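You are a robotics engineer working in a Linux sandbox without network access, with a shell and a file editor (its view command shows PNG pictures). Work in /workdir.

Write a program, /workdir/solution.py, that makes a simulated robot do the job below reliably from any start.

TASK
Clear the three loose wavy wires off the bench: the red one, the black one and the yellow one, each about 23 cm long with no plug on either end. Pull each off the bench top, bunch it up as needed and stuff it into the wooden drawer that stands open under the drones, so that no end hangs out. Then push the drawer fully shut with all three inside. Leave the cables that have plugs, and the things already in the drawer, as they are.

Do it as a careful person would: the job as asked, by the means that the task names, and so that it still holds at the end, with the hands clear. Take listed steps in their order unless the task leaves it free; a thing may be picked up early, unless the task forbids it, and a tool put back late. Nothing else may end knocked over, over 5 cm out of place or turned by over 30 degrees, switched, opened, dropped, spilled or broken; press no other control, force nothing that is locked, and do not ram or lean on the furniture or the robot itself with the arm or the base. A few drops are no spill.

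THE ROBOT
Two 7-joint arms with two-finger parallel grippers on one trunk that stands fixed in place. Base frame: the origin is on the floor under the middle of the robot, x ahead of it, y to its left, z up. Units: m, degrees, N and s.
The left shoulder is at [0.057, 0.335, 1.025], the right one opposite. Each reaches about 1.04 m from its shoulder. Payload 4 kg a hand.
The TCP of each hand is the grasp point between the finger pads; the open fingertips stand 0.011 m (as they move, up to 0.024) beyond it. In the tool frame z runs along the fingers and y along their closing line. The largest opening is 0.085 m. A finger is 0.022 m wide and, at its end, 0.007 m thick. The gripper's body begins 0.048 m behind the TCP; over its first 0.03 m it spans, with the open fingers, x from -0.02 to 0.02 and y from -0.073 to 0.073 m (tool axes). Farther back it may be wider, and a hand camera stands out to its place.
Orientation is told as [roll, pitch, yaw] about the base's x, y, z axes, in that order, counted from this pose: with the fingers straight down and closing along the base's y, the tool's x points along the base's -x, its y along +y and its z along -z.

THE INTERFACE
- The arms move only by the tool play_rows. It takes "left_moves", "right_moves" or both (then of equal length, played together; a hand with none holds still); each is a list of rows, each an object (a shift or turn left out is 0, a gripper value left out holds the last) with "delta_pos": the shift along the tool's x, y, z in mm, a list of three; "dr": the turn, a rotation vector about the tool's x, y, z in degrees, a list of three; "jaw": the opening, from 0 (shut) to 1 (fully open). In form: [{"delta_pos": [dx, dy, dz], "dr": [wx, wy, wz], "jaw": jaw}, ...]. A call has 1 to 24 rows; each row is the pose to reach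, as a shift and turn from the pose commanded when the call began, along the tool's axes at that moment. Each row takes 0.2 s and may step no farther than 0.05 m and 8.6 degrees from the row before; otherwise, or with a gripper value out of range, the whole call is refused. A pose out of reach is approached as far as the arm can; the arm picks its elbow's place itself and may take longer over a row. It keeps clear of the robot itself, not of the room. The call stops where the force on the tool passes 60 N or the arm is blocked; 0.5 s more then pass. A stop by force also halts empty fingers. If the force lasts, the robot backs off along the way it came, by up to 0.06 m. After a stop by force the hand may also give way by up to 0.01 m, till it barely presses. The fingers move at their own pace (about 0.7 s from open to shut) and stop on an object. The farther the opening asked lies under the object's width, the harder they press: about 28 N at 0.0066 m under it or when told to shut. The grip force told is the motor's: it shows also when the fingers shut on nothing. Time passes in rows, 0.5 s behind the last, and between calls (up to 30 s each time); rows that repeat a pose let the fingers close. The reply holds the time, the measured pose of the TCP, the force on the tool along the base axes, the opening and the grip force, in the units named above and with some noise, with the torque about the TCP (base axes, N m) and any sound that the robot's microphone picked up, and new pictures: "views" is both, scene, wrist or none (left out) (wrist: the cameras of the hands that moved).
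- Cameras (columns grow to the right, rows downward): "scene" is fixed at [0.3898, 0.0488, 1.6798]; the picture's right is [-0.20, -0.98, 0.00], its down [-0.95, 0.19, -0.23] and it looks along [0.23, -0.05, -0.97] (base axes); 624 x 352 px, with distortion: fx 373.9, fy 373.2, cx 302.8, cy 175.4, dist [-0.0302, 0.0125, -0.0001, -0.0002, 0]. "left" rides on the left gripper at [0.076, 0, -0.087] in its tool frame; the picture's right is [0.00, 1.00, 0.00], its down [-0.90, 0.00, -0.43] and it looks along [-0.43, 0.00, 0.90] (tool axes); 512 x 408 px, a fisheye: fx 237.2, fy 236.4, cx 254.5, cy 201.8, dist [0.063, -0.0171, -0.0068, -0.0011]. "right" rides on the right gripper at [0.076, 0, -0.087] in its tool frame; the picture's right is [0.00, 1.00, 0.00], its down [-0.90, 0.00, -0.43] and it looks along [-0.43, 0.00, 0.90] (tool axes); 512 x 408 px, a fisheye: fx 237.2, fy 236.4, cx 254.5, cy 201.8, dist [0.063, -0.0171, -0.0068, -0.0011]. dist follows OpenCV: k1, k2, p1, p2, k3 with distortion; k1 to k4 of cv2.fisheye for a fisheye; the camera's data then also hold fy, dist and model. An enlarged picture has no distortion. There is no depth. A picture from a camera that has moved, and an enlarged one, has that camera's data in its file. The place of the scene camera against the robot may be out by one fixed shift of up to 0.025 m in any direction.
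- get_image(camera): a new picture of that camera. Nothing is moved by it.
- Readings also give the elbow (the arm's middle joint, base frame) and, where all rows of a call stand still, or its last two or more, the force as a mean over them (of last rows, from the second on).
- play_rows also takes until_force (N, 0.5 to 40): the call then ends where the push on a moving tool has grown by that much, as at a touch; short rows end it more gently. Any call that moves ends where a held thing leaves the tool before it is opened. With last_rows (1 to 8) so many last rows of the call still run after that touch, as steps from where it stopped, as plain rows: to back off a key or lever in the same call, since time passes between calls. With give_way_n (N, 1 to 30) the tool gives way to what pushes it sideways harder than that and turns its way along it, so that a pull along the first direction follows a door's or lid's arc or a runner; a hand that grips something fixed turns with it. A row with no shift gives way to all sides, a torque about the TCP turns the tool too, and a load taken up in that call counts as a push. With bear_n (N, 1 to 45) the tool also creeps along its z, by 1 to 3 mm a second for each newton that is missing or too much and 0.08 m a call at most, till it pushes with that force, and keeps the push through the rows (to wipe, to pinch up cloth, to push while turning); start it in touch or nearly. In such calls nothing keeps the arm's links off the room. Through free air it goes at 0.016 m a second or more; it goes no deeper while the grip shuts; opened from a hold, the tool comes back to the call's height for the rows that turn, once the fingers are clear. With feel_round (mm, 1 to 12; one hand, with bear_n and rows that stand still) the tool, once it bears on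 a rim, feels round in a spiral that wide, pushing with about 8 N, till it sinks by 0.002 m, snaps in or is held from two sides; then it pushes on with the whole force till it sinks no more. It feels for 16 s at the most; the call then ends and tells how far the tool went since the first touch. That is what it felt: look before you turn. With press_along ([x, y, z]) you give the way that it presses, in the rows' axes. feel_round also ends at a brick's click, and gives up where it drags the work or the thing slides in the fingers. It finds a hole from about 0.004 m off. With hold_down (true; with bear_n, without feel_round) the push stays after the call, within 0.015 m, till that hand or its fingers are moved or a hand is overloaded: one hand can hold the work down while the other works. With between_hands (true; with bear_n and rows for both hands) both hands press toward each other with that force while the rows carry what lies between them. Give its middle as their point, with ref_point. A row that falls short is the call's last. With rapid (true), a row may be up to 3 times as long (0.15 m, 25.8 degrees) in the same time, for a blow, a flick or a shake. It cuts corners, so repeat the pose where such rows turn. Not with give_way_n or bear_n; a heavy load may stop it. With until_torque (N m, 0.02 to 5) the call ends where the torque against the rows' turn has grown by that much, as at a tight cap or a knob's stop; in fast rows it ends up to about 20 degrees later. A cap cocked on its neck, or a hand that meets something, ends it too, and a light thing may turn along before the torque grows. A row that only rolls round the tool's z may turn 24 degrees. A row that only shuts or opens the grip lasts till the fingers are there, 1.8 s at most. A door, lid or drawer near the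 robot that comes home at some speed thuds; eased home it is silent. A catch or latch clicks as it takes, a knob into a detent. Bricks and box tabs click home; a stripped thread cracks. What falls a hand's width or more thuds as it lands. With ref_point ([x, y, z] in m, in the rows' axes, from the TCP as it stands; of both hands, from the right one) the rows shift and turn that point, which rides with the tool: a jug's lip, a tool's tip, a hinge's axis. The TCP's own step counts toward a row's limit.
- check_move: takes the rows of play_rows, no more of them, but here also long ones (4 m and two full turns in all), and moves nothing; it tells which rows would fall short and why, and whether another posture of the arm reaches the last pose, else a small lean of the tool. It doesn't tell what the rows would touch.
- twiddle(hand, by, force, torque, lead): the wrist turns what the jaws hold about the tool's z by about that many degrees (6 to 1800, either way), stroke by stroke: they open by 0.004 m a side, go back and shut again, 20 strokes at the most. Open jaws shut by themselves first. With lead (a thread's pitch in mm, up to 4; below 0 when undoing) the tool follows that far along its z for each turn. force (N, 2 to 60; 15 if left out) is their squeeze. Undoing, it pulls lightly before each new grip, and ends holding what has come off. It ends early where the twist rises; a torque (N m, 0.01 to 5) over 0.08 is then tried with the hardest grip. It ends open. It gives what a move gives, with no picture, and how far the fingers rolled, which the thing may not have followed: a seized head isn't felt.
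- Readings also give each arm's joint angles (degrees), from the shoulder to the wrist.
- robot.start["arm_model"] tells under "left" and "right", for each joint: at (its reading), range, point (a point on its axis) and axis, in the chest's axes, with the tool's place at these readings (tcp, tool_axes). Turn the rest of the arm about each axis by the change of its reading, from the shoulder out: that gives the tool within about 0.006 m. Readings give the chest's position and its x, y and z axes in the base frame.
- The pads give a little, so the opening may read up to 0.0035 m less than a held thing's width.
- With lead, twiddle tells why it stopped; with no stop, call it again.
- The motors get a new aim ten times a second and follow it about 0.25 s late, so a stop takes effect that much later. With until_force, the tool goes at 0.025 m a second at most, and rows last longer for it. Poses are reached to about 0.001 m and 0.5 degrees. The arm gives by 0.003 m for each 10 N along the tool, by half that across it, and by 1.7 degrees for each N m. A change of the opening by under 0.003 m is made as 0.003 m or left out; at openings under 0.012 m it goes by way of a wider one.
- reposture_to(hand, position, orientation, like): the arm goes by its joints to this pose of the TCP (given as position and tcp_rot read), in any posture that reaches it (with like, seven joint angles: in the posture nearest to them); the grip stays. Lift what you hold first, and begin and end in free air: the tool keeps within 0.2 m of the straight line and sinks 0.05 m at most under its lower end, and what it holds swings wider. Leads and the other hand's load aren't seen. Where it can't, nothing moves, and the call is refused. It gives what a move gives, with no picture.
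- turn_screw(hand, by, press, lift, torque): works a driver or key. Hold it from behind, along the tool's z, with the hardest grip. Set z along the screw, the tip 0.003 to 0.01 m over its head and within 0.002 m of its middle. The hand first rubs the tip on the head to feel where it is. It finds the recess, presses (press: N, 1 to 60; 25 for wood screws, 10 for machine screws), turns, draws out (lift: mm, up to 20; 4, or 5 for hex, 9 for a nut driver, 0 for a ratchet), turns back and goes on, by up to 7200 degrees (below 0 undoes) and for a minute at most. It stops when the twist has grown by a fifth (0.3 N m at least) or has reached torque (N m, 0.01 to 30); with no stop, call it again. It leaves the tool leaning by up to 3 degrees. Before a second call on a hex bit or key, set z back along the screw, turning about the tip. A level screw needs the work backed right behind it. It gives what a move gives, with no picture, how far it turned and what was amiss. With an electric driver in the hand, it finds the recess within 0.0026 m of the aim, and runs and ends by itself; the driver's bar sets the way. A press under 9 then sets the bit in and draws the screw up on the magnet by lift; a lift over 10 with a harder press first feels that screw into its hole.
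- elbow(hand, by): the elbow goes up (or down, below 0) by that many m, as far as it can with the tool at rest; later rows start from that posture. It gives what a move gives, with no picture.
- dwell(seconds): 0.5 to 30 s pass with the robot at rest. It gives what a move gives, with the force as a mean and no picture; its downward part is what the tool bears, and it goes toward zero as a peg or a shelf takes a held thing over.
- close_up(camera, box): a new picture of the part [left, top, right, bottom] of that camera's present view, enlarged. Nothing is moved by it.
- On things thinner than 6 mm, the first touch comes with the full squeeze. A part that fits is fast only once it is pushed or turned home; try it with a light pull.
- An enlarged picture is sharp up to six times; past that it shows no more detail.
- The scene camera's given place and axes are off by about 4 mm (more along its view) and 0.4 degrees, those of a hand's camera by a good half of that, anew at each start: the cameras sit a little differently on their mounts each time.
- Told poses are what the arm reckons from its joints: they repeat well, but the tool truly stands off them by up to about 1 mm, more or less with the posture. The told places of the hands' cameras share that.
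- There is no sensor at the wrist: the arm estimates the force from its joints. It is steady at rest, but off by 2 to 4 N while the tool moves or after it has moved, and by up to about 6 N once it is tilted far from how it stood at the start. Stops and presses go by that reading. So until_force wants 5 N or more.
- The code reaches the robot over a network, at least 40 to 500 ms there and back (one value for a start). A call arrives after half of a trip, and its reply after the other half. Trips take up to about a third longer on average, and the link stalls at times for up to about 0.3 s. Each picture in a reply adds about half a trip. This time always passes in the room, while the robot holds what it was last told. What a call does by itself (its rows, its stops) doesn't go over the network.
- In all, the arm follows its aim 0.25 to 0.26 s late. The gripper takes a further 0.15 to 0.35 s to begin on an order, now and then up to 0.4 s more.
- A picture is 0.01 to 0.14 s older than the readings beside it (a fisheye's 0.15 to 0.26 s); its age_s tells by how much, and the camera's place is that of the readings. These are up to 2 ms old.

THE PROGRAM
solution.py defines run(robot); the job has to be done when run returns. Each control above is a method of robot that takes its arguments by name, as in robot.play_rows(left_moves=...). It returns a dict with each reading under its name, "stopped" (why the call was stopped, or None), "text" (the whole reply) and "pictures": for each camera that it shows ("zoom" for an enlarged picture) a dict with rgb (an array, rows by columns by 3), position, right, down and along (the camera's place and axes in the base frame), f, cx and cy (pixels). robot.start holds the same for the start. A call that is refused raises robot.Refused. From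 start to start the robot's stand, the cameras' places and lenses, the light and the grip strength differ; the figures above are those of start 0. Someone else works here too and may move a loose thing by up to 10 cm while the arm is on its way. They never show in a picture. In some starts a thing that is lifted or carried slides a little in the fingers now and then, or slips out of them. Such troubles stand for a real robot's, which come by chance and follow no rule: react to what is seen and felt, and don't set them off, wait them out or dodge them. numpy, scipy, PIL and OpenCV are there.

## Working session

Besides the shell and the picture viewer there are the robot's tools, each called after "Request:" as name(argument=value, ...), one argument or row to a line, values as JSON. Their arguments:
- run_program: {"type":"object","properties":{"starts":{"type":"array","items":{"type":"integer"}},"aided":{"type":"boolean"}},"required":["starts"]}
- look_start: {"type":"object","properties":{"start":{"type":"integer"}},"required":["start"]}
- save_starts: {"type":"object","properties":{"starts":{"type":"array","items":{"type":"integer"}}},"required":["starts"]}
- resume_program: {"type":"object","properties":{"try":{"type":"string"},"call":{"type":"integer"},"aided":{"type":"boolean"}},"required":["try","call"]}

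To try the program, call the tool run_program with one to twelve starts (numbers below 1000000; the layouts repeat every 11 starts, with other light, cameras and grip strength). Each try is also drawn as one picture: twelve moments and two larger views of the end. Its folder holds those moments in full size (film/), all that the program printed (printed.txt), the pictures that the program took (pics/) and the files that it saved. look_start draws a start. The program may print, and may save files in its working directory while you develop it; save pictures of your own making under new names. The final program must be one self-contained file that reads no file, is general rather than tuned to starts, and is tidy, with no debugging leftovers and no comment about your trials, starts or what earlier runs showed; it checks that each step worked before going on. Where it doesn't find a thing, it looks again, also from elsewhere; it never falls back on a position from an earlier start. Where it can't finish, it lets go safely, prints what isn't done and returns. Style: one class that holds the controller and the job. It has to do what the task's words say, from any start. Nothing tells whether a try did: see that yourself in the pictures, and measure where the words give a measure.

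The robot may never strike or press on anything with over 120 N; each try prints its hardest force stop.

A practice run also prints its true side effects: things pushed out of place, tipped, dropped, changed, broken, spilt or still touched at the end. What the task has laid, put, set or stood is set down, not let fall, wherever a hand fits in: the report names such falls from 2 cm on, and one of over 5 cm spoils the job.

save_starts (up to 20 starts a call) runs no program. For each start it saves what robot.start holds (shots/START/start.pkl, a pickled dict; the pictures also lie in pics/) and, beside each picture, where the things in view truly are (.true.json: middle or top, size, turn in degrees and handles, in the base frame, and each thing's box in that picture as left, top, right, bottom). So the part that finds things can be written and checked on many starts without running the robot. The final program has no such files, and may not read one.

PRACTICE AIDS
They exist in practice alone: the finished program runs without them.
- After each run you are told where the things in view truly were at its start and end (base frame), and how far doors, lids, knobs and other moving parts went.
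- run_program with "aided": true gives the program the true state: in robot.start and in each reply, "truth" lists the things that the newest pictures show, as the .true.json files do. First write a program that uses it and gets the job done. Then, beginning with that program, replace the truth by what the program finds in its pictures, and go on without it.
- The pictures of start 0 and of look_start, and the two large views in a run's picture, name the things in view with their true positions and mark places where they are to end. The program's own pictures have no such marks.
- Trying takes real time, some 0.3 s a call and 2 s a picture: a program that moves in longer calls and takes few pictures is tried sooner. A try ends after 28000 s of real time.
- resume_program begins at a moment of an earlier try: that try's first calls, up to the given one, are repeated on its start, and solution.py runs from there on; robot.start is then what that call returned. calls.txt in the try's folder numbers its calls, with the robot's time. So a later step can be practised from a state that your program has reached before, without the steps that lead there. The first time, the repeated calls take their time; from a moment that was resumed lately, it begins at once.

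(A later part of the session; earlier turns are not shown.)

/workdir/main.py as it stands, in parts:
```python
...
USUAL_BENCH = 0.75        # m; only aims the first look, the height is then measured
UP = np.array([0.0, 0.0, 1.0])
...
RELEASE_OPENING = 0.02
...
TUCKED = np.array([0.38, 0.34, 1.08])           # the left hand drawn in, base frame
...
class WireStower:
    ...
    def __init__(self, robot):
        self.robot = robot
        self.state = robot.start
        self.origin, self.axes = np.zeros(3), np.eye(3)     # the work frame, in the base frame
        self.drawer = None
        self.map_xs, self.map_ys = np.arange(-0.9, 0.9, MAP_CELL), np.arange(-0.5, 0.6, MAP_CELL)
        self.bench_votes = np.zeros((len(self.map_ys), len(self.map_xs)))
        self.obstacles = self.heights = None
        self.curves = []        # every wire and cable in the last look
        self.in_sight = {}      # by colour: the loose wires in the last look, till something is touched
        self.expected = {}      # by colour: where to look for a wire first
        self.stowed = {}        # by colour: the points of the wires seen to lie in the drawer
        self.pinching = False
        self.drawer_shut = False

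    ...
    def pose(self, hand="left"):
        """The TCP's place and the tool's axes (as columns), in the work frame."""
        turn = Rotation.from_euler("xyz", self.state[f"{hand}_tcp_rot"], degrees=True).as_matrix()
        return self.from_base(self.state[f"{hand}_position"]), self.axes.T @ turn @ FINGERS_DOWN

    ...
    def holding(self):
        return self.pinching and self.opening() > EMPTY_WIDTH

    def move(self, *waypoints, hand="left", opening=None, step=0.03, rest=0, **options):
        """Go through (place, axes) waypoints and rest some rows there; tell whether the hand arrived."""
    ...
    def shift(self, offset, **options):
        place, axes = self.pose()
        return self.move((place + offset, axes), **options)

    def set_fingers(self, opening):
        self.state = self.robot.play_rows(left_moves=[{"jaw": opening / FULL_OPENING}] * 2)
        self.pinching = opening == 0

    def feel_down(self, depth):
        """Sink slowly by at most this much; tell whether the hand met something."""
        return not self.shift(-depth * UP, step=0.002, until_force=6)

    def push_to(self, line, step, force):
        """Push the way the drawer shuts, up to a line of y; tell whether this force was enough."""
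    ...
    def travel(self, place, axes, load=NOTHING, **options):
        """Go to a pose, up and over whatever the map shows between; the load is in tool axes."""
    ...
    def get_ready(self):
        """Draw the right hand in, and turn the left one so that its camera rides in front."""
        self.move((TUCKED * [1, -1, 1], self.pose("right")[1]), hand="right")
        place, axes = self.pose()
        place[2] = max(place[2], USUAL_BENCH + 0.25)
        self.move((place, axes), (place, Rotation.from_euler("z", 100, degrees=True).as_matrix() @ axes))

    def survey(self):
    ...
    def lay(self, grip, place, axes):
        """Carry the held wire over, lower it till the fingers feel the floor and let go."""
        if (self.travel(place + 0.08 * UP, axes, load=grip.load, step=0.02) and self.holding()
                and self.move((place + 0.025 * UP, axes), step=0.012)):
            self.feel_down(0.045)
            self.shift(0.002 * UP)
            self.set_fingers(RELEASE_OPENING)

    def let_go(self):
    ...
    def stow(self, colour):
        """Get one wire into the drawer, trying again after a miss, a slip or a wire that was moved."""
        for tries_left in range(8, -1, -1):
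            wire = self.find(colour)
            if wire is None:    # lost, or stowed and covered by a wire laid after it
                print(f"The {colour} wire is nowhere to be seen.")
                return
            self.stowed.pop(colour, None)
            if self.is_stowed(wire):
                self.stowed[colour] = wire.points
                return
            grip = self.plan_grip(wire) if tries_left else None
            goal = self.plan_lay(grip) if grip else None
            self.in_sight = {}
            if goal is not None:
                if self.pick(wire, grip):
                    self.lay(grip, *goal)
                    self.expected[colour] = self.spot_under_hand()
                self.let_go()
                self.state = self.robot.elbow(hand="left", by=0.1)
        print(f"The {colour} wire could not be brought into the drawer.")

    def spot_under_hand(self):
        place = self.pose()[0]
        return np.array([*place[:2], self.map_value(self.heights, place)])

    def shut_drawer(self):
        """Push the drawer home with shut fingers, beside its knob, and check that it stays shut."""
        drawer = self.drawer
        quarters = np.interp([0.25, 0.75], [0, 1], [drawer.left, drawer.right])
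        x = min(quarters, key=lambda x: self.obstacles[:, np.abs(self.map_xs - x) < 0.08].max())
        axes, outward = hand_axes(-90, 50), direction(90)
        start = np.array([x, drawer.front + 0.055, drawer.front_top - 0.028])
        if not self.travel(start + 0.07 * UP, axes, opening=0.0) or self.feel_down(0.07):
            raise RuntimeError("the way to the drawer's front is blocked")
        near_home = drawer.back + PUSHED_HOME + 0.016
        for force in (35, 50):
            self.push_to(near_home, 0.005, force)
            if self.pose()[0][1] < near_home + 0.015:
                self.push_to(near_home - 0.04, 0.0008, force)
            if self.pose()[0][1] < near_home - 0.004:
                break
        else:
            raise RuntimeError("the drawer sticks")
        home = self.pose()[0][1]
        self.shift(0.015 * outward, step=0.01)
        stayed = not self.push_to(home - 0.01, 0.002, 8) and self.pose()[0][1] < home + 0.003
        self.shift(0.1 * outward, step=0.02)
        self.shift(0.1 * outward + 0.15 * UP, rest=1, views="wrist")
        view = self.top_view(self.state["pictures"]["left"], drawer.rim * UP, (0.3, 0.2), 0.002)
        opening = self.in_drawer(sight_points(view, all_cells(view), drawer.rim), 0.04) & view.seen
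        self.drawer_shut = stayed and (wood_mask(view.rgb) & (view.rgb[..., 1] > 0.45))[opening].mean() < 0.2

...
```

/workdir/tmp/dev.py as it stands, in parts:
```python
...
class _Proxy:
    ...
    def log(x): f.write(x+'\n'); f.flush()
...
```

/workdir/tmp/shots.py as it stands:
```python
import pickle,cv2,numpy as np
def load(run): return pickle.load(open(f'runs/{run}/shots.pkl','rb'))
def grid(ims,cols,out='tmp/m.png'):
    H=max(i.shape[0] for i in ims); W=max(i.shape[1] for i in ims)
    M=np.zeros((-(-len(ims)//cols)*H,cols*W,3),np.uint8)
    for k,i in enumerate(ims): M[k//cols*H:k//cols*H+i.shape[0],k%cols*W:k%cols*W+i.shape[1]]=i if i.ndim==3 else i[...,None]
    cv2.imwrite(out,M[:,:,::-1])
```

```bash
cd /workdir && sed -n 585,606p main.py; echo ------; cat tmp/dev.py; echo -----; cat tmp/trick_slip.py; echo -----; cat tmp/trick_move.py; echo; python3 tmp/st.py 010; ls; ls runs* 2>/dev/null | head -30
```

```text
        rows = view.corner[1] + view.cell * np.arange(len(view.bare))
        levels = np.arange(drawer.floor - 0.01, drawer.bench + 0.08, 0.002)
        curves = []
        for cells in trace_curves(view, colour, view.bare | (rows > drawer.back)[:, None]):
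            z, support = curve_heights(cells, view, [other for other in views if other is not view], colour, levels)
            points = sight_points(view, cells, z)
            curves.append(SimpleNamespace(
                colour=colour, cells=cells, points=points, spacing=np.gradient(arc_lengths(points)),
                visible=(read_cells(view.evidence[colour], cells) > 0) & (support > 0)))
        for curve in curves:
            pieces = [piece for piece in curves     # a folded wire shows as a curve with a branch
                      if distances(piece.cells[[0, -1]], curve.cells).min() < 0.015 / view.cell]
            curve.whole = np.vstack([piece.points for piece in pieces])
            curve.length = sum(piece.spacing.sum() for piece in pieces)
            seen_length = sum(piece.spacing[piece.visible].sum() for piece in pieces)
            below_bench = self.in_drawer(curve.points, 0.0) & (curve.points[:, 2] < drawer.bench - 0.02)
            curve.sunk = (below_bench & curve.visible).sum() >= 6
            ends = end_kinds(view, curve.cells)
            curve.loose = (seen_length > 0.4 * WIRE_LENGTH and curve.spacing.sum() < 1.3 * WIRE_LENGTH
                           and (curve.sunk or "bare" in ends and "plug" not in ends))
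            curve.sure = curve.loose and curve.length > 0.8 * WIRE_LENGTH and (curve.sunk or "hidden" not in ends)
            curve.merit = (curve.spacing[curve.visible].sum() + 0.01 * ends.count("bare")
------


# ======== development wrapper (not part of the final program)
import pickle as _pickle, time as _time, traceback as _tb
np.set_printoptions(precision=3, suppress=True, linewidth=220)
_U=np.array([1,1,0])/2**.5; _V=np.array([-1,1,0])/2**.5
class _Proxy:
    def __init__(s, robot, log):
        s._r=robot; s.start=robot.start; s.Refused=robot.Refused; s.rec=[]; s.log=log; s.job=None
    def __getattr__(s, name):
        f=getattr(s._r,name)
        def call(**k):
            r=f(**k); s.rec.append((name,k,r))
            n=len(k.get('left_moves',k.get('right_moves',[])))
            if 'left_position' in r:
                p=s.job.from_base(r['left_position'])
                extra=[l for l in r['text'].split('\n') if l and not l.startswith(('left','right','chest','time','stopped in','truth'))]
                s.log(f"  #{len(s.rec)} {name} n={n} { {a:b for a,b in k.items() if 'moves' not in a} } t={r['time']} p={p} F={r['left_contact_force']} w={r['left_gripper_width']} j={r['left_joint angles']} el={r['left_elbow'][2]} stop={r['stopped']} {str(extra)[:200] if extra else ''}")
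            return r
        return call
def _short(x):
    if isinstance(x,SimpleNamespace):
        d=dict(vars(x))
        if 'points' in d: P=d.pop('points'); [d.pop(k) for k in ('cells','spacing','whole','loose')]; d['box']=(P.min(0),P.max(0)); d['visible']=d['visible'].mean()
        if 'span' in d: d['span']=d['span'][[0,-1]]; d.pop('load'); d['axes']=heading_of(d['axes'][:,2])
        if 'rgb' in d: return 'view'
        return ' '.join(f'{a}={round(float(b),3) if np.isscalar(b) and not isinstance(b,str) else b}' for a,b in d.items())
    if isinstance(x,np.ndarray) and x.shape==(3,3): return f'h{heading_of(x[:,2]):.0f}/t{np.degrees(np.arccos(-x[2,2])):.0f}'
    if isinstance(x,(tuple,list)): return '('+', '.join(map(_short,x))+')'
    return str(x)
def _instrument(job,log):
    for name in ('measure_drawer','look','find','plan_grip','plan_lay','offset_at_hover','pick','is_stowed','stow','shut_drawer','let_go'):
        def wrap(f,name=name):
            def g(*a,**k):
                if name in ('look','stow','let_go','shut_drawer'): log(f'> {name} {_short(a)}')
                t=_time.process_time(); r=f(*a,**k)
                if name=='look':
                    for w in job.in_sight.values(): log('     sees '+_short(w))
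                elif name not in ('stow','let_go'): log(f'< {name} [{_time.process_time()-t:.1f}s] {_short(r)}')
                return r
            return g
        setattr(job,name,wrap(getattr(job,name)))
_TRICKS=None
def run(robot):
    f=open('log.txt','w')
    def log(x): f.write(x+'\n'); f.flush()
    p=_Proxy(robot,log); job=p.job=WireStower(p); _instrument(job,log)
    if _TRICKS: _TRICKS(job,p,log)
    try: job.run()
    except Exception: log(_tb.format_exc()); print(_tb.format_exc()[-600:])
    _pickle.dump((robot.start,p.rec),open('rec.pkl','wb'))
-----

def _TRICKS(job,p,log):
    st=p.start; rng=np.random.default_rng(int(st['left_position'][0]*1e4+st['right_position'][2]*1e4))
    left={'n':4}; orig=job.travel
    def travel(place,axes,load=NOTHING,**o):
        if len(load) and left['n']>0 and rng.random()<0.7:
            left['n']-=1
            real=job.robot
            class R:
                Refused=real.Refused
                def play_rows(s,left_moves,**k):
                    n=int(rng.integers(1,len(left_moves)+1))
                    real.play_rows(left_moves=left_moves[:n])
                    real.play_rows(left_moves=[{'jaw':0.2}]*3)
                    r=dict(real.play_rows(left_moves=[{'jaw':0.0}]*1)); r['stopped']='slip'
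                    log(f"TRICK slip at {job.from_base(r['left_position']).round(2)} w={r['left_gripper_width']}")
                    return r
            job.robot=R()
            try: return orig(place,axes,load=load,**o)
            finally: job.robot=real
        return orig(place,axes,load=load,**o)
    job.travel=travel
-----

def _TRICKS(job,p,log):
    st=p.start; rng=np.random.default_rng(int(st['left_position'][0]*1e4+st['right_position'][2]*1e4))
    done=set(); orig=job.pick; import copy
    def pick(wire,grip):
        if wire.colour not in done and not wire.sunk and len(done)<3:
            done.add(wire.colour)
            for _ in range(200):
                a=rng.uniform(0,360); off=direction(a)*rng.uniform(0.05,0.1); turn=rng.uniform(-35,35)
                w=copy.copy(wire); w.visible=wire.visible&(wire.points[:,0]<wire.points[:,0].min()+rng.choice([0.05,0.13]))
                g=WireStower.plan_grip(job,w)
                if g is None: continue
                ax=Rotation.from_euler('z',turn,degrees=True).as_matrix()@g.axes
                foot=g.point+off+g.span[:,None]*direction(heading_of(ax[:,2]))
                if job.stretch(g.place+off,ax)<REACH and (job.map_value(job.heights,foot)==job.drawer.bench).all() and (job.map_value(job.heights,foot+[0,0.02,0])==job.drawer.bench).all() and job.touching_height(g.place+off,ax,hand_points(0.03))<job.drawer.bench+0.035: break
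            else: return orig(wire,grip)
            log(f'TRICK move {wire.colour} by {off.round(2)[:2]} turn {turn:.0f}')
            if WireStower.pick(job,w,g):
                job.move((g.place+off+0.05*UP,ax),(g.place+off+0.022*UP,ax),step=0.015); job.feel_down(0.04); job.shift(0.002*UP)
            job.withdraw(); job.shift(0.03*UP)
            log('TRICK end')
        return orig(wire,grip)
    job.pick=pick

010_start25 bench=0.759 front_top=0.732 rim=0.717 floor=0.635 L 
   h-7/t30 s-12 -> 0.058,-0.029 h-30/t30 [TRICK move red by [0.09 0.02] turn -18] off 0 dz+1 dz+125 [TRICK end] off None False L 
   h-29/t40 s-13 -> 0.054,-0.027 h-30/t40 off 0 dz+1 True dz+0 L IN L 
   h-14/t40 s-13 -> 0.051,-0.045 h-30/t50 [TRICK move black by [0.05 0.06] turn 4] off 1 dz+1 dz+127 [TRICK end] off None False L 
   h-15/t35 s-13 -> 0.051,-0.045 h-30/t50 off 0 dz+2 True dz+0 L IN L 
   h-20/t55 s-13 -> 0.051,-0.045 h-30/t50 [TRICK move yellow by [0.07 0.02] turn -24] off 2 dz+4 dz+126 [TRICK end] off None False L 
   h-32/t68 s-13 -> 0.051,-0.045 h-30/t50 off 1 dz+1 True dz+2 L IN IN IN IN thud All three wires are in the shut drawer.
010_start26 bench=0.758 front_top=0.728 rim=0.715 floor=0.633 L 
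   h-8/t30 s-12 -> 0.064,-0.007 h-31/t40 [TRICK move red by [-0.06 -0.01] turn -20] off 0 dz+2 dz+128 [TRICK end] off None False L 
   h-28/t30 s-12 -> 0.078,-0.009 h-31/t30 off 0 dz+2 True dz+2 L IN L 
   h-19/t40 s-13 -> 0.074,-0.017 h-31/t40 [TRICK move black by [0.03 0.05] turn -7] off 1 dz+2 dz+128 [TRICK end] off None False L 
   h-35/t35 s-13 -> 0.061,-0.014 h-31/t50 off 0 dz+2 True dz+3 L IN L 
   h-24/t60 s-14 -> 0.071,-0.014 h-31/t50 [TRICK move yellow by [-0.08 -0.02] turn -29] off 2 dz+2 dz+125 [TRICK end] off None False L 
   h-45/t40 s-13 -> 0.074,-0.017 h-31/t40 off 1 dz+2 True dz+5 L IN IN IN IN All three wires are in the shut drawer.
010_start27 bench=0.756 front_top=0.731 rim=0.717 floor=0.635 L 
   h-16/t35 s-13 -> 0.064,-0.027 h-32/t40 [TRICK move red by [-0.04 -0.03] turn -24] off 1 dz+4 dz+127 [TRICK end] off None False L 
   h-8/t45 s-10 -> 0.044,-0.017 h-32/t40 off 1 dz+3 True dz+0 L IN L 
   h-20/t50 s-13 -> 0.071,-0.024 h-32/t50 [TRICK move black by [-0.07  0.05] turn 25] off 2 dz+6 dz+128 [TRICK end] off 8 True L IN L 
   h-31/t64 s-14 -> 0.061,-0.044 h-32/t50 [TRICK move yellow by [-0.02  0.05] turn -6] off 0 dz+8 dz+127 [TRICK end] off None False L 
   h-30/t50 s-13 -> 0.061,-0.034 h-32/t50 off 0 dz+4 True dz+1 L IN IN IN IN All three wires are in the shut drawer.
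010_start28 bench=0.758 front_top=0.728 rim=0.716 floor=0.634 L 
   h-10/t30 s-13 -> 0.078,-0.019 h-31/t30 [TRICK move red by [-0.03 -0.08] turn -26] off 1 dz+2 dz+129 [TRICK end] off None False L 
   h-50/t35 s-16 -> 0.108,-0.049 h-36/t30 off 1 dz+2 True dz+1 L IN L 
   h-15/t40 s-13 -> 0.074,-0.017 h-31/t40 [TRICK move black by [0.01 0.08] turn -31] off 2 dz+3 dz+128 [TRICK end] off None False L 
   h-33/t30 s-13 -> 0.061,-0.034 h-31/t50 off 2 dz+3 True dz+6 L IN L 
   h-22/t55 s-13 -> 0.061,-0.034 h-31/t50 [TRICK move yellow by [0.04 0.04] turn -23] off 2 dz+2 dz+126 [TRICK end] off None False L 
   h-41/t45 s-13 -> 0.074,-0.017 h-31/t40 off 2 dz+2 True dz+1 L IN IN IN IN All three wires are in the shut drawer.
010_start29 bench=0.759 front_top=0.734 rim=0.72 floor=0.636 L 
   h-10/t30 s-13 -> 0.088,-0.019 h-31/t30 [TRICK move red by [-0.05 -0.03] turn -12] off 0 dz+1 dz+125 [TRICK end] off None False L 
   h-29/t30 s-13 -> 0.074,-0.017 h-31/t40 off 1 dz+1 True dz+0 L IN L 
   h-14/t45 s-13 -> 0.074,0.003 h-26/t40 [TRICK move black by [0.05 0.06] turn -5] off 1 dz+3 dz+125 [TRICK end] off None False L 
   h-32/t40 s-13 -> 0.074,0.013 h-26/t40 off 1 dz+1 True dz+0 L IN L 
   h-21/t60 s-13 -> 0.07,-0.015 h-26/t50 [TRICK move yellow by [-0.04  0.08] turn 25] off 1 dz+5 dz+127 [TRICK end] off None False L 
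   h-30/t40 s-12 -> 0.064,-0.017 h-31/t40 off 2 dz+1 True dz+3 L IN IN IN IN thud All three wires are in the shut drawer.
010_start30 bench=0.756 front_top=0.732 rim=0.717 floor=0.633 L 
   h-13/t35 s-13 -> 0.048,-0.019 h-21/t30 [TRICK move red by [0.04 0.03] turn -10] off 2 dz+4 dz+129 [TRICK end] off None False L 
   h-21/t40 s-13 -> 0.044,-0.027 h-26/t40 off 1 dz+4 True dz+3 L IN L 
   h-16/t50 s-13 -> 0.03,-0.035 h-26/t50 [TRICK move black by [-0.07 -0.01] turn -31] off 0 dz+6 dz+131 [TRICK end] off None False L 
   h-29/t45 s-12 -> 0.024,-0.037 h-26/t40 off 1 dz+4 True dz+3 L IN L 
   h-31/t64 s-14 -> 0.049,-0.017 h-16/t50 [TRICK move yellow by [-0.05  0.01] turn -16] off 1 dz+4 dz+125 [TRICK end] off None False L 
   h-30/t45 s-13 -> 0.034,-0.037 h-26/t40 off 2 dz+4 True dz+6 L IN IN IN IN thud All three wires are in the shut drawer.
main.py
pics
runs
shots
solution.py
start0
tmp
002_start3
003_start2
004_start0
004_start1
004_start4
004_start5
004_start6
004_start7
004_start8
004_start9
005_start12
005_start13
005_start14
005_start15
008_start16
008_start17
008_start18
009_start19
009_start20
009_start21
009_start22
009_start23
009_start24
010_start25
010_start26
010_start27
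010_start28
010_start29
010_start30
```

```bash
cd /workdir && for s in 25 29 30; do echo == $s; grep -n -A16 '> shut_drawer' runs/010_start$s/log.txt | cut -c1-330 | sed 's/j=\[[^]]*\]//' ; done; ls runs/010_start25
```

```text
== 25
212:> shut_drawer ()
213-  #115 play_rows n=7 {} t=289.7 p=[0.088 0.222 0.775] F=[1.7, 1.9, 0.7] w=0.0  el=1.2851 stop=None 
214-  #116 play_rows n=24 {'until_force': 6} t=295.3 p=[0.088 0.222 0.726] F=[2.1, 0.7, 0.5] w=0.0  el=1.235 stop=None 
215-  #117 play_rows n=11 {'until_force': 6} t=298.3 p=[0.088 0.221 0.705] F=[1.1, 1.5, 0.5] w=0.0  el=1.2129 stop=None 
216-  #118 play_rows n=21 {'until_force': 34.73481816624918} t=303.3 p=[0.087 0.125 0.705] F=[-11.5, 9.4, 4.9] w=0.0  el=1.2182 stop=None 
217-  #119 play_rows n=21 {'until_force': 20.207895134437056} t=308.3 p=[0.086 0.022 0.705] F=[-10.7, 7.5, 4.1] w=0.0  el=1.2029 stop=None 
218-  #120 play_rows n=21 {'until_force': 22.109529084612895} t=313.3 p=[ 0.085 -0.083  0.705] F=[-11.4, 7.8, 3.0] w=0.0  el=1.1639 stop=None 
219-  #121 play_rows n=20 {'until_force': 21.39973982854777} t=318.1 p=[ 0.085 -0.098  0.705] F=[-13.9, 6.9, 3.4] w=0.0  el=1.1551 stop=None 
220-  #122 play_rows n=20 {'until_force': 20.24534315016834} t=322.9 p=[ 0.085 -0.108  0.705] F=[-26.1, 14.2, 7.4] w=0.0  el=1.1482 stop=None ['heard: thud']
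221-  #123 play_rows n=20 {'until_force': 6.424136794274549} t=324.7 p=[ 0.086 -0.108  0.705] F=[-4.4, 2.8, 3.5] w=0.0  el=1.1488 stop=stopped in row 5 (left hand): the force on the tool changed by as much as was asked; the commanded pose now lies on the row's line, as far along as 
222-  #124 play_rows n=2 {} t=325.9 p=[ 0.087 -0.094  0.703] F=[1.9, -0.6, -0.3] w=0.0  el=1.1572 stop=None 
223-  #125 play_rows n=13 {'until_force': 9.776509430236207} t=328.8 p=[ 0.086 -0.108  0.704] F=[0.3, 0.7, 0.5] w=0.0  el=1.1479 stop=stopped in row 10 (left hand): the force on the tool changed by as much as was asked; the commanded pose now lies on the row's line, as far along as 
224-  #126 play_rows n=6 {} t=330.8 p=[ 0.087 -0.009  0.704] F=[1.5, 3.3, -1.0] w=0.0  el=1.194 stop=None 
225-  #127 play_rows n=8 {'views': 'wrist'} t=333.2 p=[0.087 0.092 0.855] F=[1.1, 0.4, 1.0] w=0.0  el=1.335 stop=None 
226-< shut_drawer [0.2s] None
== 29
212:> shut_drawer ()
213-  #115 play_rows n=6 {} t=271.7 p=[0.109 0.241 0.776] F=[1.1, 1.4, 0.9] w=0.0  el=1.2909 stop=None 
214-  #116 play_rows n=24 {'until_force': 6} t=277.2 p=[0.109 0.24  0.73 ] F=[1.3, 0.8, 2.7] w=0.0  el=1.2439 stop=None 
215-  #117 play_rows n=12 {'until_force': 6} t=280.4 p=[0.11  0.241 0.707] F=[1.3, 0.2, 2.1] w=0.0  el=1.22 stop=None 
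216-  #118 play_rows n=22 {'until_force': 35.784282110963495} t=285.5 p=[0.109 0.142 0.706] F=[-8.2, 9.3, 2.2] w=0.0  el=1.2191 stop=None 
217-  #119 play_rows n=22 {'until_force': 22.630613594148382} t=290.7 p=[0.109 0.036 0.706] F=[-9.1, 8.4, 3.3] w=0.0  el=1.1949 stop=None 
218-  #120 play_rows n=22 {'until_force': 22.622838597361635} t=295.8 p=[ 0.108 -0.069  0.706] F=[-10.1, 7.4, 3.4] w=0.0  el=1.1349 stop=None 
219-  #121 play_rows n=19 {'until_force': 22.614199712043032} t=300.3 p=[ 0.108 -0.085  0.706] F=[-9.0, 7.2, 2.9] w=0.0  el=1.1201 stop=None 
220-  #122 play_rows n=19 {'until_force': 23.537308875042683} t=304.9 p=[ 0.108 -0.091  0.706] F=[-25.0, 18.3, 10.3] w=0.0  el=1.111 stop=None ['heard: thud']
221-  #123 play_rows n=19 {'until_force': 6.0} t=306.3 p=[ 0.109 -0.091  0.707] F=[-1.9, 4.2, 4.2] w=0.0  el=1.1139 stop=stopped in row 3 (left hand): the force on the tool changed by as much as was asked; the commanded pose now lies on the row's line, as far along as the tool got 
222-  #124 play_rows n=2 {} t=307.4 p=[ 0.11  -0.077  0.707] F=[1.8, 2.2, -0.1] w=0.0  el=1.1309 stop=None 
223-  #125 play_rows n=13 {'until_force': 7.734440335373739} t=310.4 p=[ 0.11  -0.091  0.707] F=[-0.7, 3.3, 1.1] w=0.0  el=1.116 stop=stopped in row 11 (left hand): the force on the tool changed by as much as was asked; the commanded pose now lies on the row's line, as far along as t
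224-  #126 play_rows n=6 {} t=312.3 p=[0.11  0.009 0.708] F=[1.9, 0.8, -0.1] w=0.0  el=1.185 stop=None 
225-  #127 play_rows n=8 {'views': 'wrist'} t=314.6 p=[0.11  0.109 0.857] F=[1.2, 2.1, 0.7] w=0.0  el=1.325 stop=None 
226-< shut_drawer [0.2s] None
== 30
212:> shut_drawer ()
213-  #115 play_rows n=7 {} t=251.1 p=[0.082 0.239 0.774] F=[2.3, 1.5, 0.1] w=0.0  el=1.2851 stop=None 
214-  #116 play_rows n=24 {'until_force': 6} t=256.4 p=[0.081 0.239 0.728] F=[2.1, 3.1, 0.7] w=0.0  el=1.2401 stop=None 
215-  #117 play_rows n=12 {'until_force': 6} t=259.4 p=[0.082 0.24  0.705] F=[1.2, 3.4, 2.1] w=0.0  el=1.2169 stop=None 
216-  #118 play_rows n=21 {'until_force': 33.481365005643184} t=264.1 p=[0.082 0.141 0.704] F=[-10.2, 9.0, 4.8] w=0.0  el=1.2109 stop=None 
217-  #119 play_rows n=21 {'until_force': 21.414797402372606} t=268.9 p=[0.08  0.036 0.704] F=[-9.4, 7.7, 4.6] w=0.0  el=1.1841 stop=None 
218-  #120 play_rows n=21 {'until_force': 22.89561523842466} t=273.6 p=[ 0.08  -0.069  0.704] F=[-10.8, 9.3, 2.5] w=0.0  el=1.1209 stop=None 
219-  #121 play_rows n=19 {'until_force': 20.776035741257587} t=278.0 p=[ 0.079 -0.084  0.704] F=[-9.5, 8.4, 1.5] w=0.0  el=1.118 stop=None 
220-  #122 play_rows n=19 {'until_force': 22.334779235126796} t=282.3 p=[ 0.08  -0.091  0.705] F=[-2.8, 5.6, 2.2] w=0.0  el=1.1162 stop=stopped in row 19 (left hand): the force on the tool changed by as much as was asked; the commanded pose now lies on the row's line, as far along a
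221-  #123 play_rows n=2 {} t=283.4 p=[ 0.08  -0.077  0.704] F=[1.5, 2.2, 0.3] w=0.0  el=1.122 stop=None 
222-  #124 play_rows n=12 {'until_force': 7.534737394304739} t=286.0 p=[ 0.08  -0.091  0.703] F=[-0.3, 3.7, 1.0] w=0.0  el=1.1149 stop=stopped in row 10 (left hand): the force on the tool changed by as much as was asked; the commanded pose now lies on the row's line, as far along as
223-  #125 play_rows n=6 {} t=288.0 p=[0.081 0.009 0.704] F=[2.0, 2.1, 0.5] w=0.0  el=1.1719 stop=None 
224-  #126 play_rows n=8 {'views': 'wrist'} t=290.1 p=[0.08  0.109 0.854] F=[1.3, 2.2, 0.4] w=0.0  el=1.3139 stop=None 
225-< shut_drawer [0.2s] None
calls.txt
film
film.png
log.txt
pics
printed.txt
rec.pkl
solution.py
```

View /workdir/runs/010_start27/film.png

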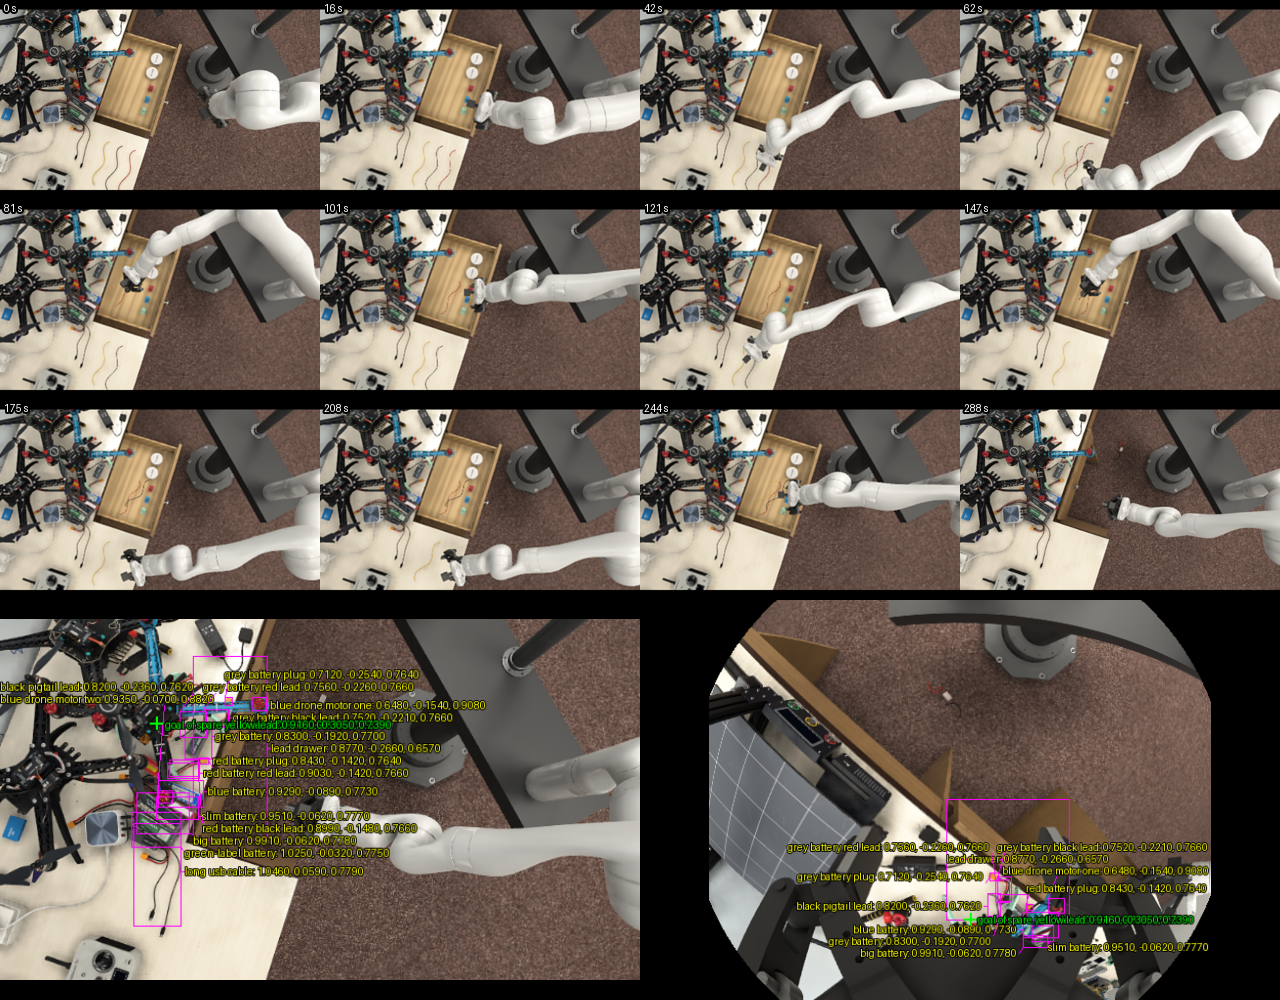

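```bash
cd /workdir && cat runs/010_start27/printed.txt; ls runs/010_start27/film runs/010_start27/pics | head -80; cat tmp/st.py; cat tmp/rp.py; cat tmp/mont.py
```

```text
All three wires are in the shut drawer.
runs/010_start27/film:
00_0s.png
01_16s.png
02_42s.png
03_62s.png
04_81s.png
05_101s.png
06_121s.png
07_147s.png
08_175s.png
09_208s.png
10_244s.png
11_288s.png

runs/010_start27/pics:
000_left.json
000_left.png
000_right.json
000_right.png
000_scene.json
000_scene.png
004_left.json
004_left.png
005_left.json
005_left.png
007_left.json
007_left.png
008_left.json
008_left.png
010_left.json
010_left.png
012_left.json
012_left.png
013_left.json
013_left.png
014_left.json
014_left.png
028_left.json
028_left.png
032_left.json
032_left.png
033_left.json
033_left.png
035_left.json
035_left.png
036_left.json
036_left.png
054_left.json
054_left.png
055_left.json
055_left.png
056_left.json
056_left.png
058_left.json
058_left.png
059_left.json
059_left.png
061_left.json
061_left.png
062_left.json
062_left.png
076_left.json
076_left.png
092_left.json
092_left.png
093_left.json
093_left.png
095_left.json
095_left.png
096_left.json
096_left.png
097_left.json
097_left.png
098_left.json
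098_left.png
100_left.json
100_left.png
113_left.json
113_left.png
116_left.json
import sys,re,glob
for d in sorted(glob.glob('runs/'+sys.argv[1]+'*')):
    L=open(d+'/log.txt').read().split('\n'); out=[d[5:]]
    plan=None
    for i,l in enumerate(L):
        if l.startswith('< measure'): out.append(re.sub(r'.*(bench=)',r'\1',l))
        if l.startswith('< plan_grip') and 'None' not in l:
            g=float(re.search(r'place=\[(.*?)\]',l)[1].split()[2]); a=re.search(r'axes=(\S+) tilt=(\S+) span=\[(.*?)\]',l); gs=f"h{float(a[1]):.0f}/t{a[2][:2]} s{float(a[3].split()[0])*100:.0f}"; plan=[g]
        if l.startswith('< plan_lay') and 'None' not in l: q=re.search(r'\(\[(.*?)\], (\S+)\)',l); plan.append(float(q[1].split()[2])); out.append('\n   '+gs+' -> '+','.join(q[1].split()[:2])+' '+q[2])
        if l.startswith('< offset'): out.append('off '+('None' if 'None' in l else str(round(1000*max(abs(float(x)) for x in re.findall(r'\[(.*?)\]',l)[1].split())))))
        if "{'until_force': 6}" in l and plan:
            z=float(re.search(r'p=\[(.*?)\]',l)[1].split()[2]); out.append(f"dz{1000*(z-plan.pop(0)):+.0f}"+('' if 'stopped' in l else '(no touch)'))
        if l.startswith('< pick'): out.append(l.split()[-1])
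        if l.startswith('< is_stowed') and 'True' in l: out.append('IN')
        if l.startswith('> look'): out.append('L')
        if l.startswith('TRICK') or 'Error' in l: out.append('['+l+']')
        if 'stopped in' in l and 'changed by as much' not in l: out.append('STOP:'+l[l.index('stop='):][:150])
        if 'thud' in l: out.append('thud')
    print(*out, open(d+'/printed.txt').read().strip()[:40])
# offline replay: rebuild survey + looks from a recorded run
import sys,re,pickle,time; sys.path.insert(0,'tmp'); sys.path.insert(0,'.')
import shots as S
from main import *
np.set_printoptions(precision=3,suppress=True,linewidth=200)
def show(v): return (np.clip(v.rgb*220,0,255)*np.where(v.seen,1,0.5)[...,None]+np.where(v.seen[...,None],0,[0,0,60])).astype(np.uint8)
CC={'red':(255,0,255),'black':(0,255,255),'yellow':(0,255,0)}
def draw(v,ws,off=5):
    im=show(v).copy()
    for w in ws:
        sc=(v.eye[2]-v.z)/(v.eye[2]-w.points[:,2:]); c=(v.eye[:2]+(w.points[:,:2]-v.eye[:2])*sc-v.corner)/v.cell
        for k,q in enumerate(c): cv2.circle(im,(int(q[0]),int(q[1]+off)),1,CC[w.colour] if w.visible[k] else (255,255,255),-1)
    return im
class Replay:
    def __init__(s,run):
        st,s.rec=pickle.load(open(f'runs/{run}/rec.pkl','rb'))
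        j=s.j=WireStower(SimpleNamespace(start=st)); half=j.spot_drawer(st['pictures']['scene'])
        pics=[i for i,(n,k,r) in enumerate(s.rec) if k.get('views')]
        s.sv=views=[s.view(i,USUAL_BENCH*UP,(0.7,0.4),0.0015) for i in pics[:4]]
        j.drawer=j.measure_drawer(views,half); j.obstacles=j.map_obstacles(views); j.study(views)
        s.looks=[]; cur=None
        for l in open(f'runs/{run}/log.txt'):
            if l.startswith('> look'): cur=(np.array(re.search(r'\[(.*?)\]',l)[1].split(),float),[]); s.looks.append(cur)
            elif l.startswith('  #') and 'views' in l and cur and len(cur[1])<3: cur[1].append(int(l.split()[0][1:])-1)
    def view(s,i,*a):
        s.j.state=s.rec[i][2]; return s.j.top_view(s.j.state['pictures']['left'],*a)
    def look(s,n):
        t,idx=s.looks[n]; views=[s.view(i,t,(0.3,0.24),0.001) for i in idx]; s.j.study(views); return views
def ev(v): return (np.clip(np.stack([v.evidence['red'],v.evidence['yellow'],v.evidence['black']],-1)+0.5,0,1)*255).astype(np.uint8)
if __name__=='__main__':
    ims=[]
    for a in sys.argv[1:]:
        run,n,k=a.split(':'); r=Replay(run); views=r.look(int(n)); v=views[int(k)]
        for w in r.j.in_sight.values(): print(a,w.colour,round(w.length,3),w.visible.mean().round(2),w.sure,w.points.min(0),w.points.max(0))
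        ims+=[draw(v,r.j.in_sight.values())[60:420,60:540],ev(v)[60:420,60:540]]
    S.grid(ims,2)
import sys,cv2,numpy as np,os
def mont(files,cols=3,out='tmp/m.png',w=None):
    ims=[cv2.imread(f) for f in files]
    if w: ims=[cv2.resize(i,(w,int(i.shape[0]*w/i.shape[1])),interpolation=cv2.INTER_AREA) for i in ims]
    H=max(i.shape[0] for i in ims); W=max(i.shape[1] for i in ims)
    rows=-(-len(ims)//cols); M=np.zeros((rows*H,cols*W,3),np.uint8)
    for k,(i,f) in enumerate(zip(ims,files)):
        cv2.putText(i,os.path.basename(f)[:-4],(4,14),0,0.5,(0,255,0),1)
        M[k//cols*H:k//cols*H+i.shape[0],k%cols*W:k%cols*W+i.shape[1]]=i
    cv2.imwrite(out,M)
if __name__=='__main__':
    w=int(os.environ.get('W',0)) or None
    mont(sys.argv[2:],int(sys.argv[1]),w=w,out=os.environ.get('O','tmp/m.png'))
```

```bash
cd /workdir && cp main.py tmp/main_v1.py && python3 - <<'E'
import re
s=open('main.py').read()
def rep(a,b):
    global s
    assert s.count(a)==1,(s.count(a),a)
    s=s.replace(a,b)

rep('''        self.stowed = {}        # by colour: the points of the wires seen to lie in the drawer
''','''        self.stowed = {}        # by colour: the points of the wires that lie in the drawer
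''')
rep('''        self.move((TUCKED * [1, -1, 1], self.pose("right")[1]), hand="right")
        place, axes = self.pose()
        place[2] = max(place[2], USUAL_BENCH + 0.25)
        self.move((place, axes), (place, Rotation.from_euler("z", 100, degrees=True).as_matrix() @ axes))
''','''        place, axes = self.pose()
        place[2] = max(place[2], USUAL_BENCH + 0.25)
        turned = Rotation.from_euler("z", 100, degrees=True).as_matrix() @ axes
        if not (self.move((TUCKED * [1, -1, 1], self.pose("right")[1]), hand="right")
                and self.move((place, axes), (place, turned))):
            raise RuntimeError("the hands could not get ready")
''')
rep('''        """Carry the held wire over, lower it till the fingers feel the floor and let go."""
        if (self.travel(place + 0.08 * UP, axes, load=grip.load, step=0.02) and self.holding()
                and self.move((place + 0.025 * UP, axes), step=0.012)):
            self.feel_down(0.045)
            self.shift(0.002 * UP)
            self.set_fingers(RELEASE_OPENING)
''','''        """Carry the held wire over and let go where the fingers feel the floor; tell whether it got there."""
        if not (self.travel(place + 0.08 * UP, axes, load=grip.load, step=0.02) and self.holding()
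                and self.move((place + 0.025 * UP, axes), step=0.012)):
            return False
        self.feel_down(0.045)
        arrived = self.holding() and self.pose()[0][2] < place[2] + 0.015
        self.shift(0.002 * UP)
        self.set_fingers(RELEASE_OPENING)
        return arrived
''')
rep('''            if wire is None:    # lost, or stowed and covered by a wire laid after it
                print(f"The {colour} wire is nowhere to be seen.")
                return
''','''            if wire is None:
                print(f"The {colour} wire was laid in the drawer and shows nowhere else."
                      if colour in self.stowed else f"The {colour} wire was not found.")
                return
''')
rep('''                    self.lay(grip, *goal)
                    self.expected[colour] = self.spot_under_hand()
''','''                    if self.lay(grip, *goal):   # counts as stowed unless the next look shows otherwise
                        self.stowed[colour] = self.spot_under_hand()[None]
                    self.expected[colour] = self.spot_under_hand()
''')
rep('''                self.push_to(near_home - 0.04, 0.0008, force)
            if self.pose()[0][1] < near_home - 0.004:
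                break
        else:
            raise RuntimeError("the drawer sticks")
        home = self.pose()[0][1]
        self.shift(0.015 * outward, step=0.01)
        stayed = not self.push_to(home - 0.01, 0.002, 8) and self.pose()[0][1] < home + 0.003
        self.shift(0.1 * outward, step=0.02)
''','''                self.push_to(near_home - 0.04, 0.0008, force)
            stop = self.pose()[0][1]
            self.shift(0.015 * outward, step=0.01)
            touched = not self.push_to(stop - 0.01, 0.002, 8)
            stayed = touched and stop < near_home - 0.004 and self.pose()[0][1] < stop + 0.003
            if stayed:
                break
        self.shift(0.1 * outward, step=0.02)
''')
open('main.py','w').write(s)
E
python3 - <<'E'
import pickle,glob,numpy as np
for d in sorted(glob.glob('/workdir/runs/0[01][089]*/rec.pkl')):
    st,rec=pickle.load(open(d,'rb'))
    print(d[14:26], st['left_position'], st['right_position'], '->', rec[0][2]['right_position'], rec[1][2]['left_position'], rec[1][2]['left_tcp_rot'], rec[0][2]['stopped'], rec[1][2]['stopped'])
E
grep -h -A16 '> shut_drawer' runs/0{08,09,10}*/log.txt | grep -c . ; for d in runs/0{08,09,10}*; do python3 - $d <<'E'
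import sys,re
t=open(sys.argv[1]+'/log.txt').read()
if '> shut_drawer' in t:
    back=float(re.search(r'back=(\S+)',t)[1]); ys=[float(re.search(r'p=\[(.*?)\]',l)[1].split()[1]) for l in t[t.index('> shut_drawer'):].split('\n') if 'p=[' in l]
    print(sys.argv[1][5:], round(min(ys)-back,3),end='; ')
E
done
```

```text
008_start16/ [0.5108, 0.184, 0.9737] [0.4958, -0.2229, 1.018] -> [0.3797, -0.3402, 1.0796] [0.511, 0.1833, 1.0004] [-0.1, 0.0, 100.0] None None
008_start17/ [0.5125, 0.1804, 1.0288] [0.5204, -0.1565, 0.9523] -> [0.3798, -0.3408, 1.0801] [0.5127, 0.1804, 1.0288] [0.2, 0.1, 100.0] None None
008_start18/ [0.5757, 0.2483, 0.9455] [0.5267, -0.3056, 0.9955] -> [0.3796, -0.3403, 1.0802] [0.5757, 0.2481, 0.9999] [0.0, -0.1, 100.2] None None
009_start19/ [0.4988, 0.2166, 1.007] [0.5001, -0.2141, 1.0401] -> [0.3801, -0.3397, 1.0798] [0.4988, 0.2162, 1.0068] [0.1, 0.1, 100.1] None None
009_start20/ [0.4974, 0.2195, 1.037] [0.5809, -0.2365, 0.9583] -> [0.3795, -0.34, 1.0804] [0.4977, 0.2193, 1.0369] [0.0, -0.1, 100.1] None None
009_start21/ [0.5009, 0.2102, 1.0046] [0.5669, -0.2684, 0.9595] -> [0.3795, -0.3394, 1.0802] [0.501, 0.2097, 1.0045] [0.0, -0.1, 99.9] None None
009_start22/ [0.5649, 0.273, 0.956] [0.5212, -0.1553, 0.9818] -> [0.3796, -0.3401, 1.0801] [0.5652, 0.273, 1.0003] [-0.1, 0.2, 100.1] None None
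009_start23/ [0.5194, 0.1601, 1.0277] [0.4998, -0.2133, 0.9891] -> [0.3798, -0.34, 1.08] [0.519, 0.1599, 1.0276] [-0.1, 0.0, 100.2] None None
009_start24/ [0.504, 0.2026, 1.0013] [0.5108, -0.186, 0.9606] -> [0.3798, -0.34, 1.0808] [0.5042, 0.2026, 1.0011] [0.2, 0.0, 100.3] None None
010_start25/ [0.499, 0.2146, 0.9723] [0.4854, -0.2454, 1.0297] -> [0.3797, -0.3399, 1.0798] [0.4988, 0.2146, 1.0003] [-0.2, -0.1, 100.0] None None
010_start26/ [0.524, 0.1422, 0.9466] [0.5134, -0.3254, 1.0022] -> [0.3799, -0.3398, 1.0797] [0.5238, 0.1421, 1.0002] [-0.2, 0.1, 100.0] None None
010_start27/ [0.5002, 0.212, 1.0538] [0.4821, -0.2512, 1.0039] -> [0.3792, -0.3399, 1.0795] [0.5001, 0.2121, 1.0543] [-0.2, 0.3, 100.0] None None
010_start28/ [0.5171, 0.2528, 0.9494] [0.4944, -0.2267, 1.0337] -> [0.38, -0.3396, 1.08] [0.5174, 0.2525, 1.0001] [-0.2, -0.1, 100.0] None None
010_start29/ [0.529, 0.1246, 0.9583] [0.5329, -0.3294, 1.0103] -> [0.3794, -0.3403, 1.0797] [0.5287, 0.1247, 1.0005] [0.2, -0.1, 100.0] None None
010_start30/ [0.4925, 0.2289, 1.0375] [0.4834, -0.249, 1.0129] -> [0.3793, -0.34, 1.0798] [0.4928, 0.2291, 1.0373] [0.0, -0.2, 100.0] None None
195
008_start16 0.05; 008_start17 0.047; 008_start18 0.053; 009_start19 0.052; 009_start20 0.051; 009_start21 0.051; 009_start24 0.045; 010_start25 0.047; 010_start26 0.05; 010_start27 0.051; 010_start28 0.05; 010_start29 0.05; 010_start30 0.049; 
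```

```bash
cd /workdir && sed -i "s/'offset_at_hover','pick',/'offset_at_hover','pick','lay',/" tmp/dev.py && sed -i "s/        if l.startswith('< pick'): out.append(l.split()\[-1\])/        if l.startswith(('< pick','< lay')): out.append(l.split()[1]+'='+l.split()[-1][0])/" tmp/st.py && cat main.py tmp/dev.py tmp/trick_slip.py > solution.py && python3 -c "import solution"
```

```text
(no output)
```

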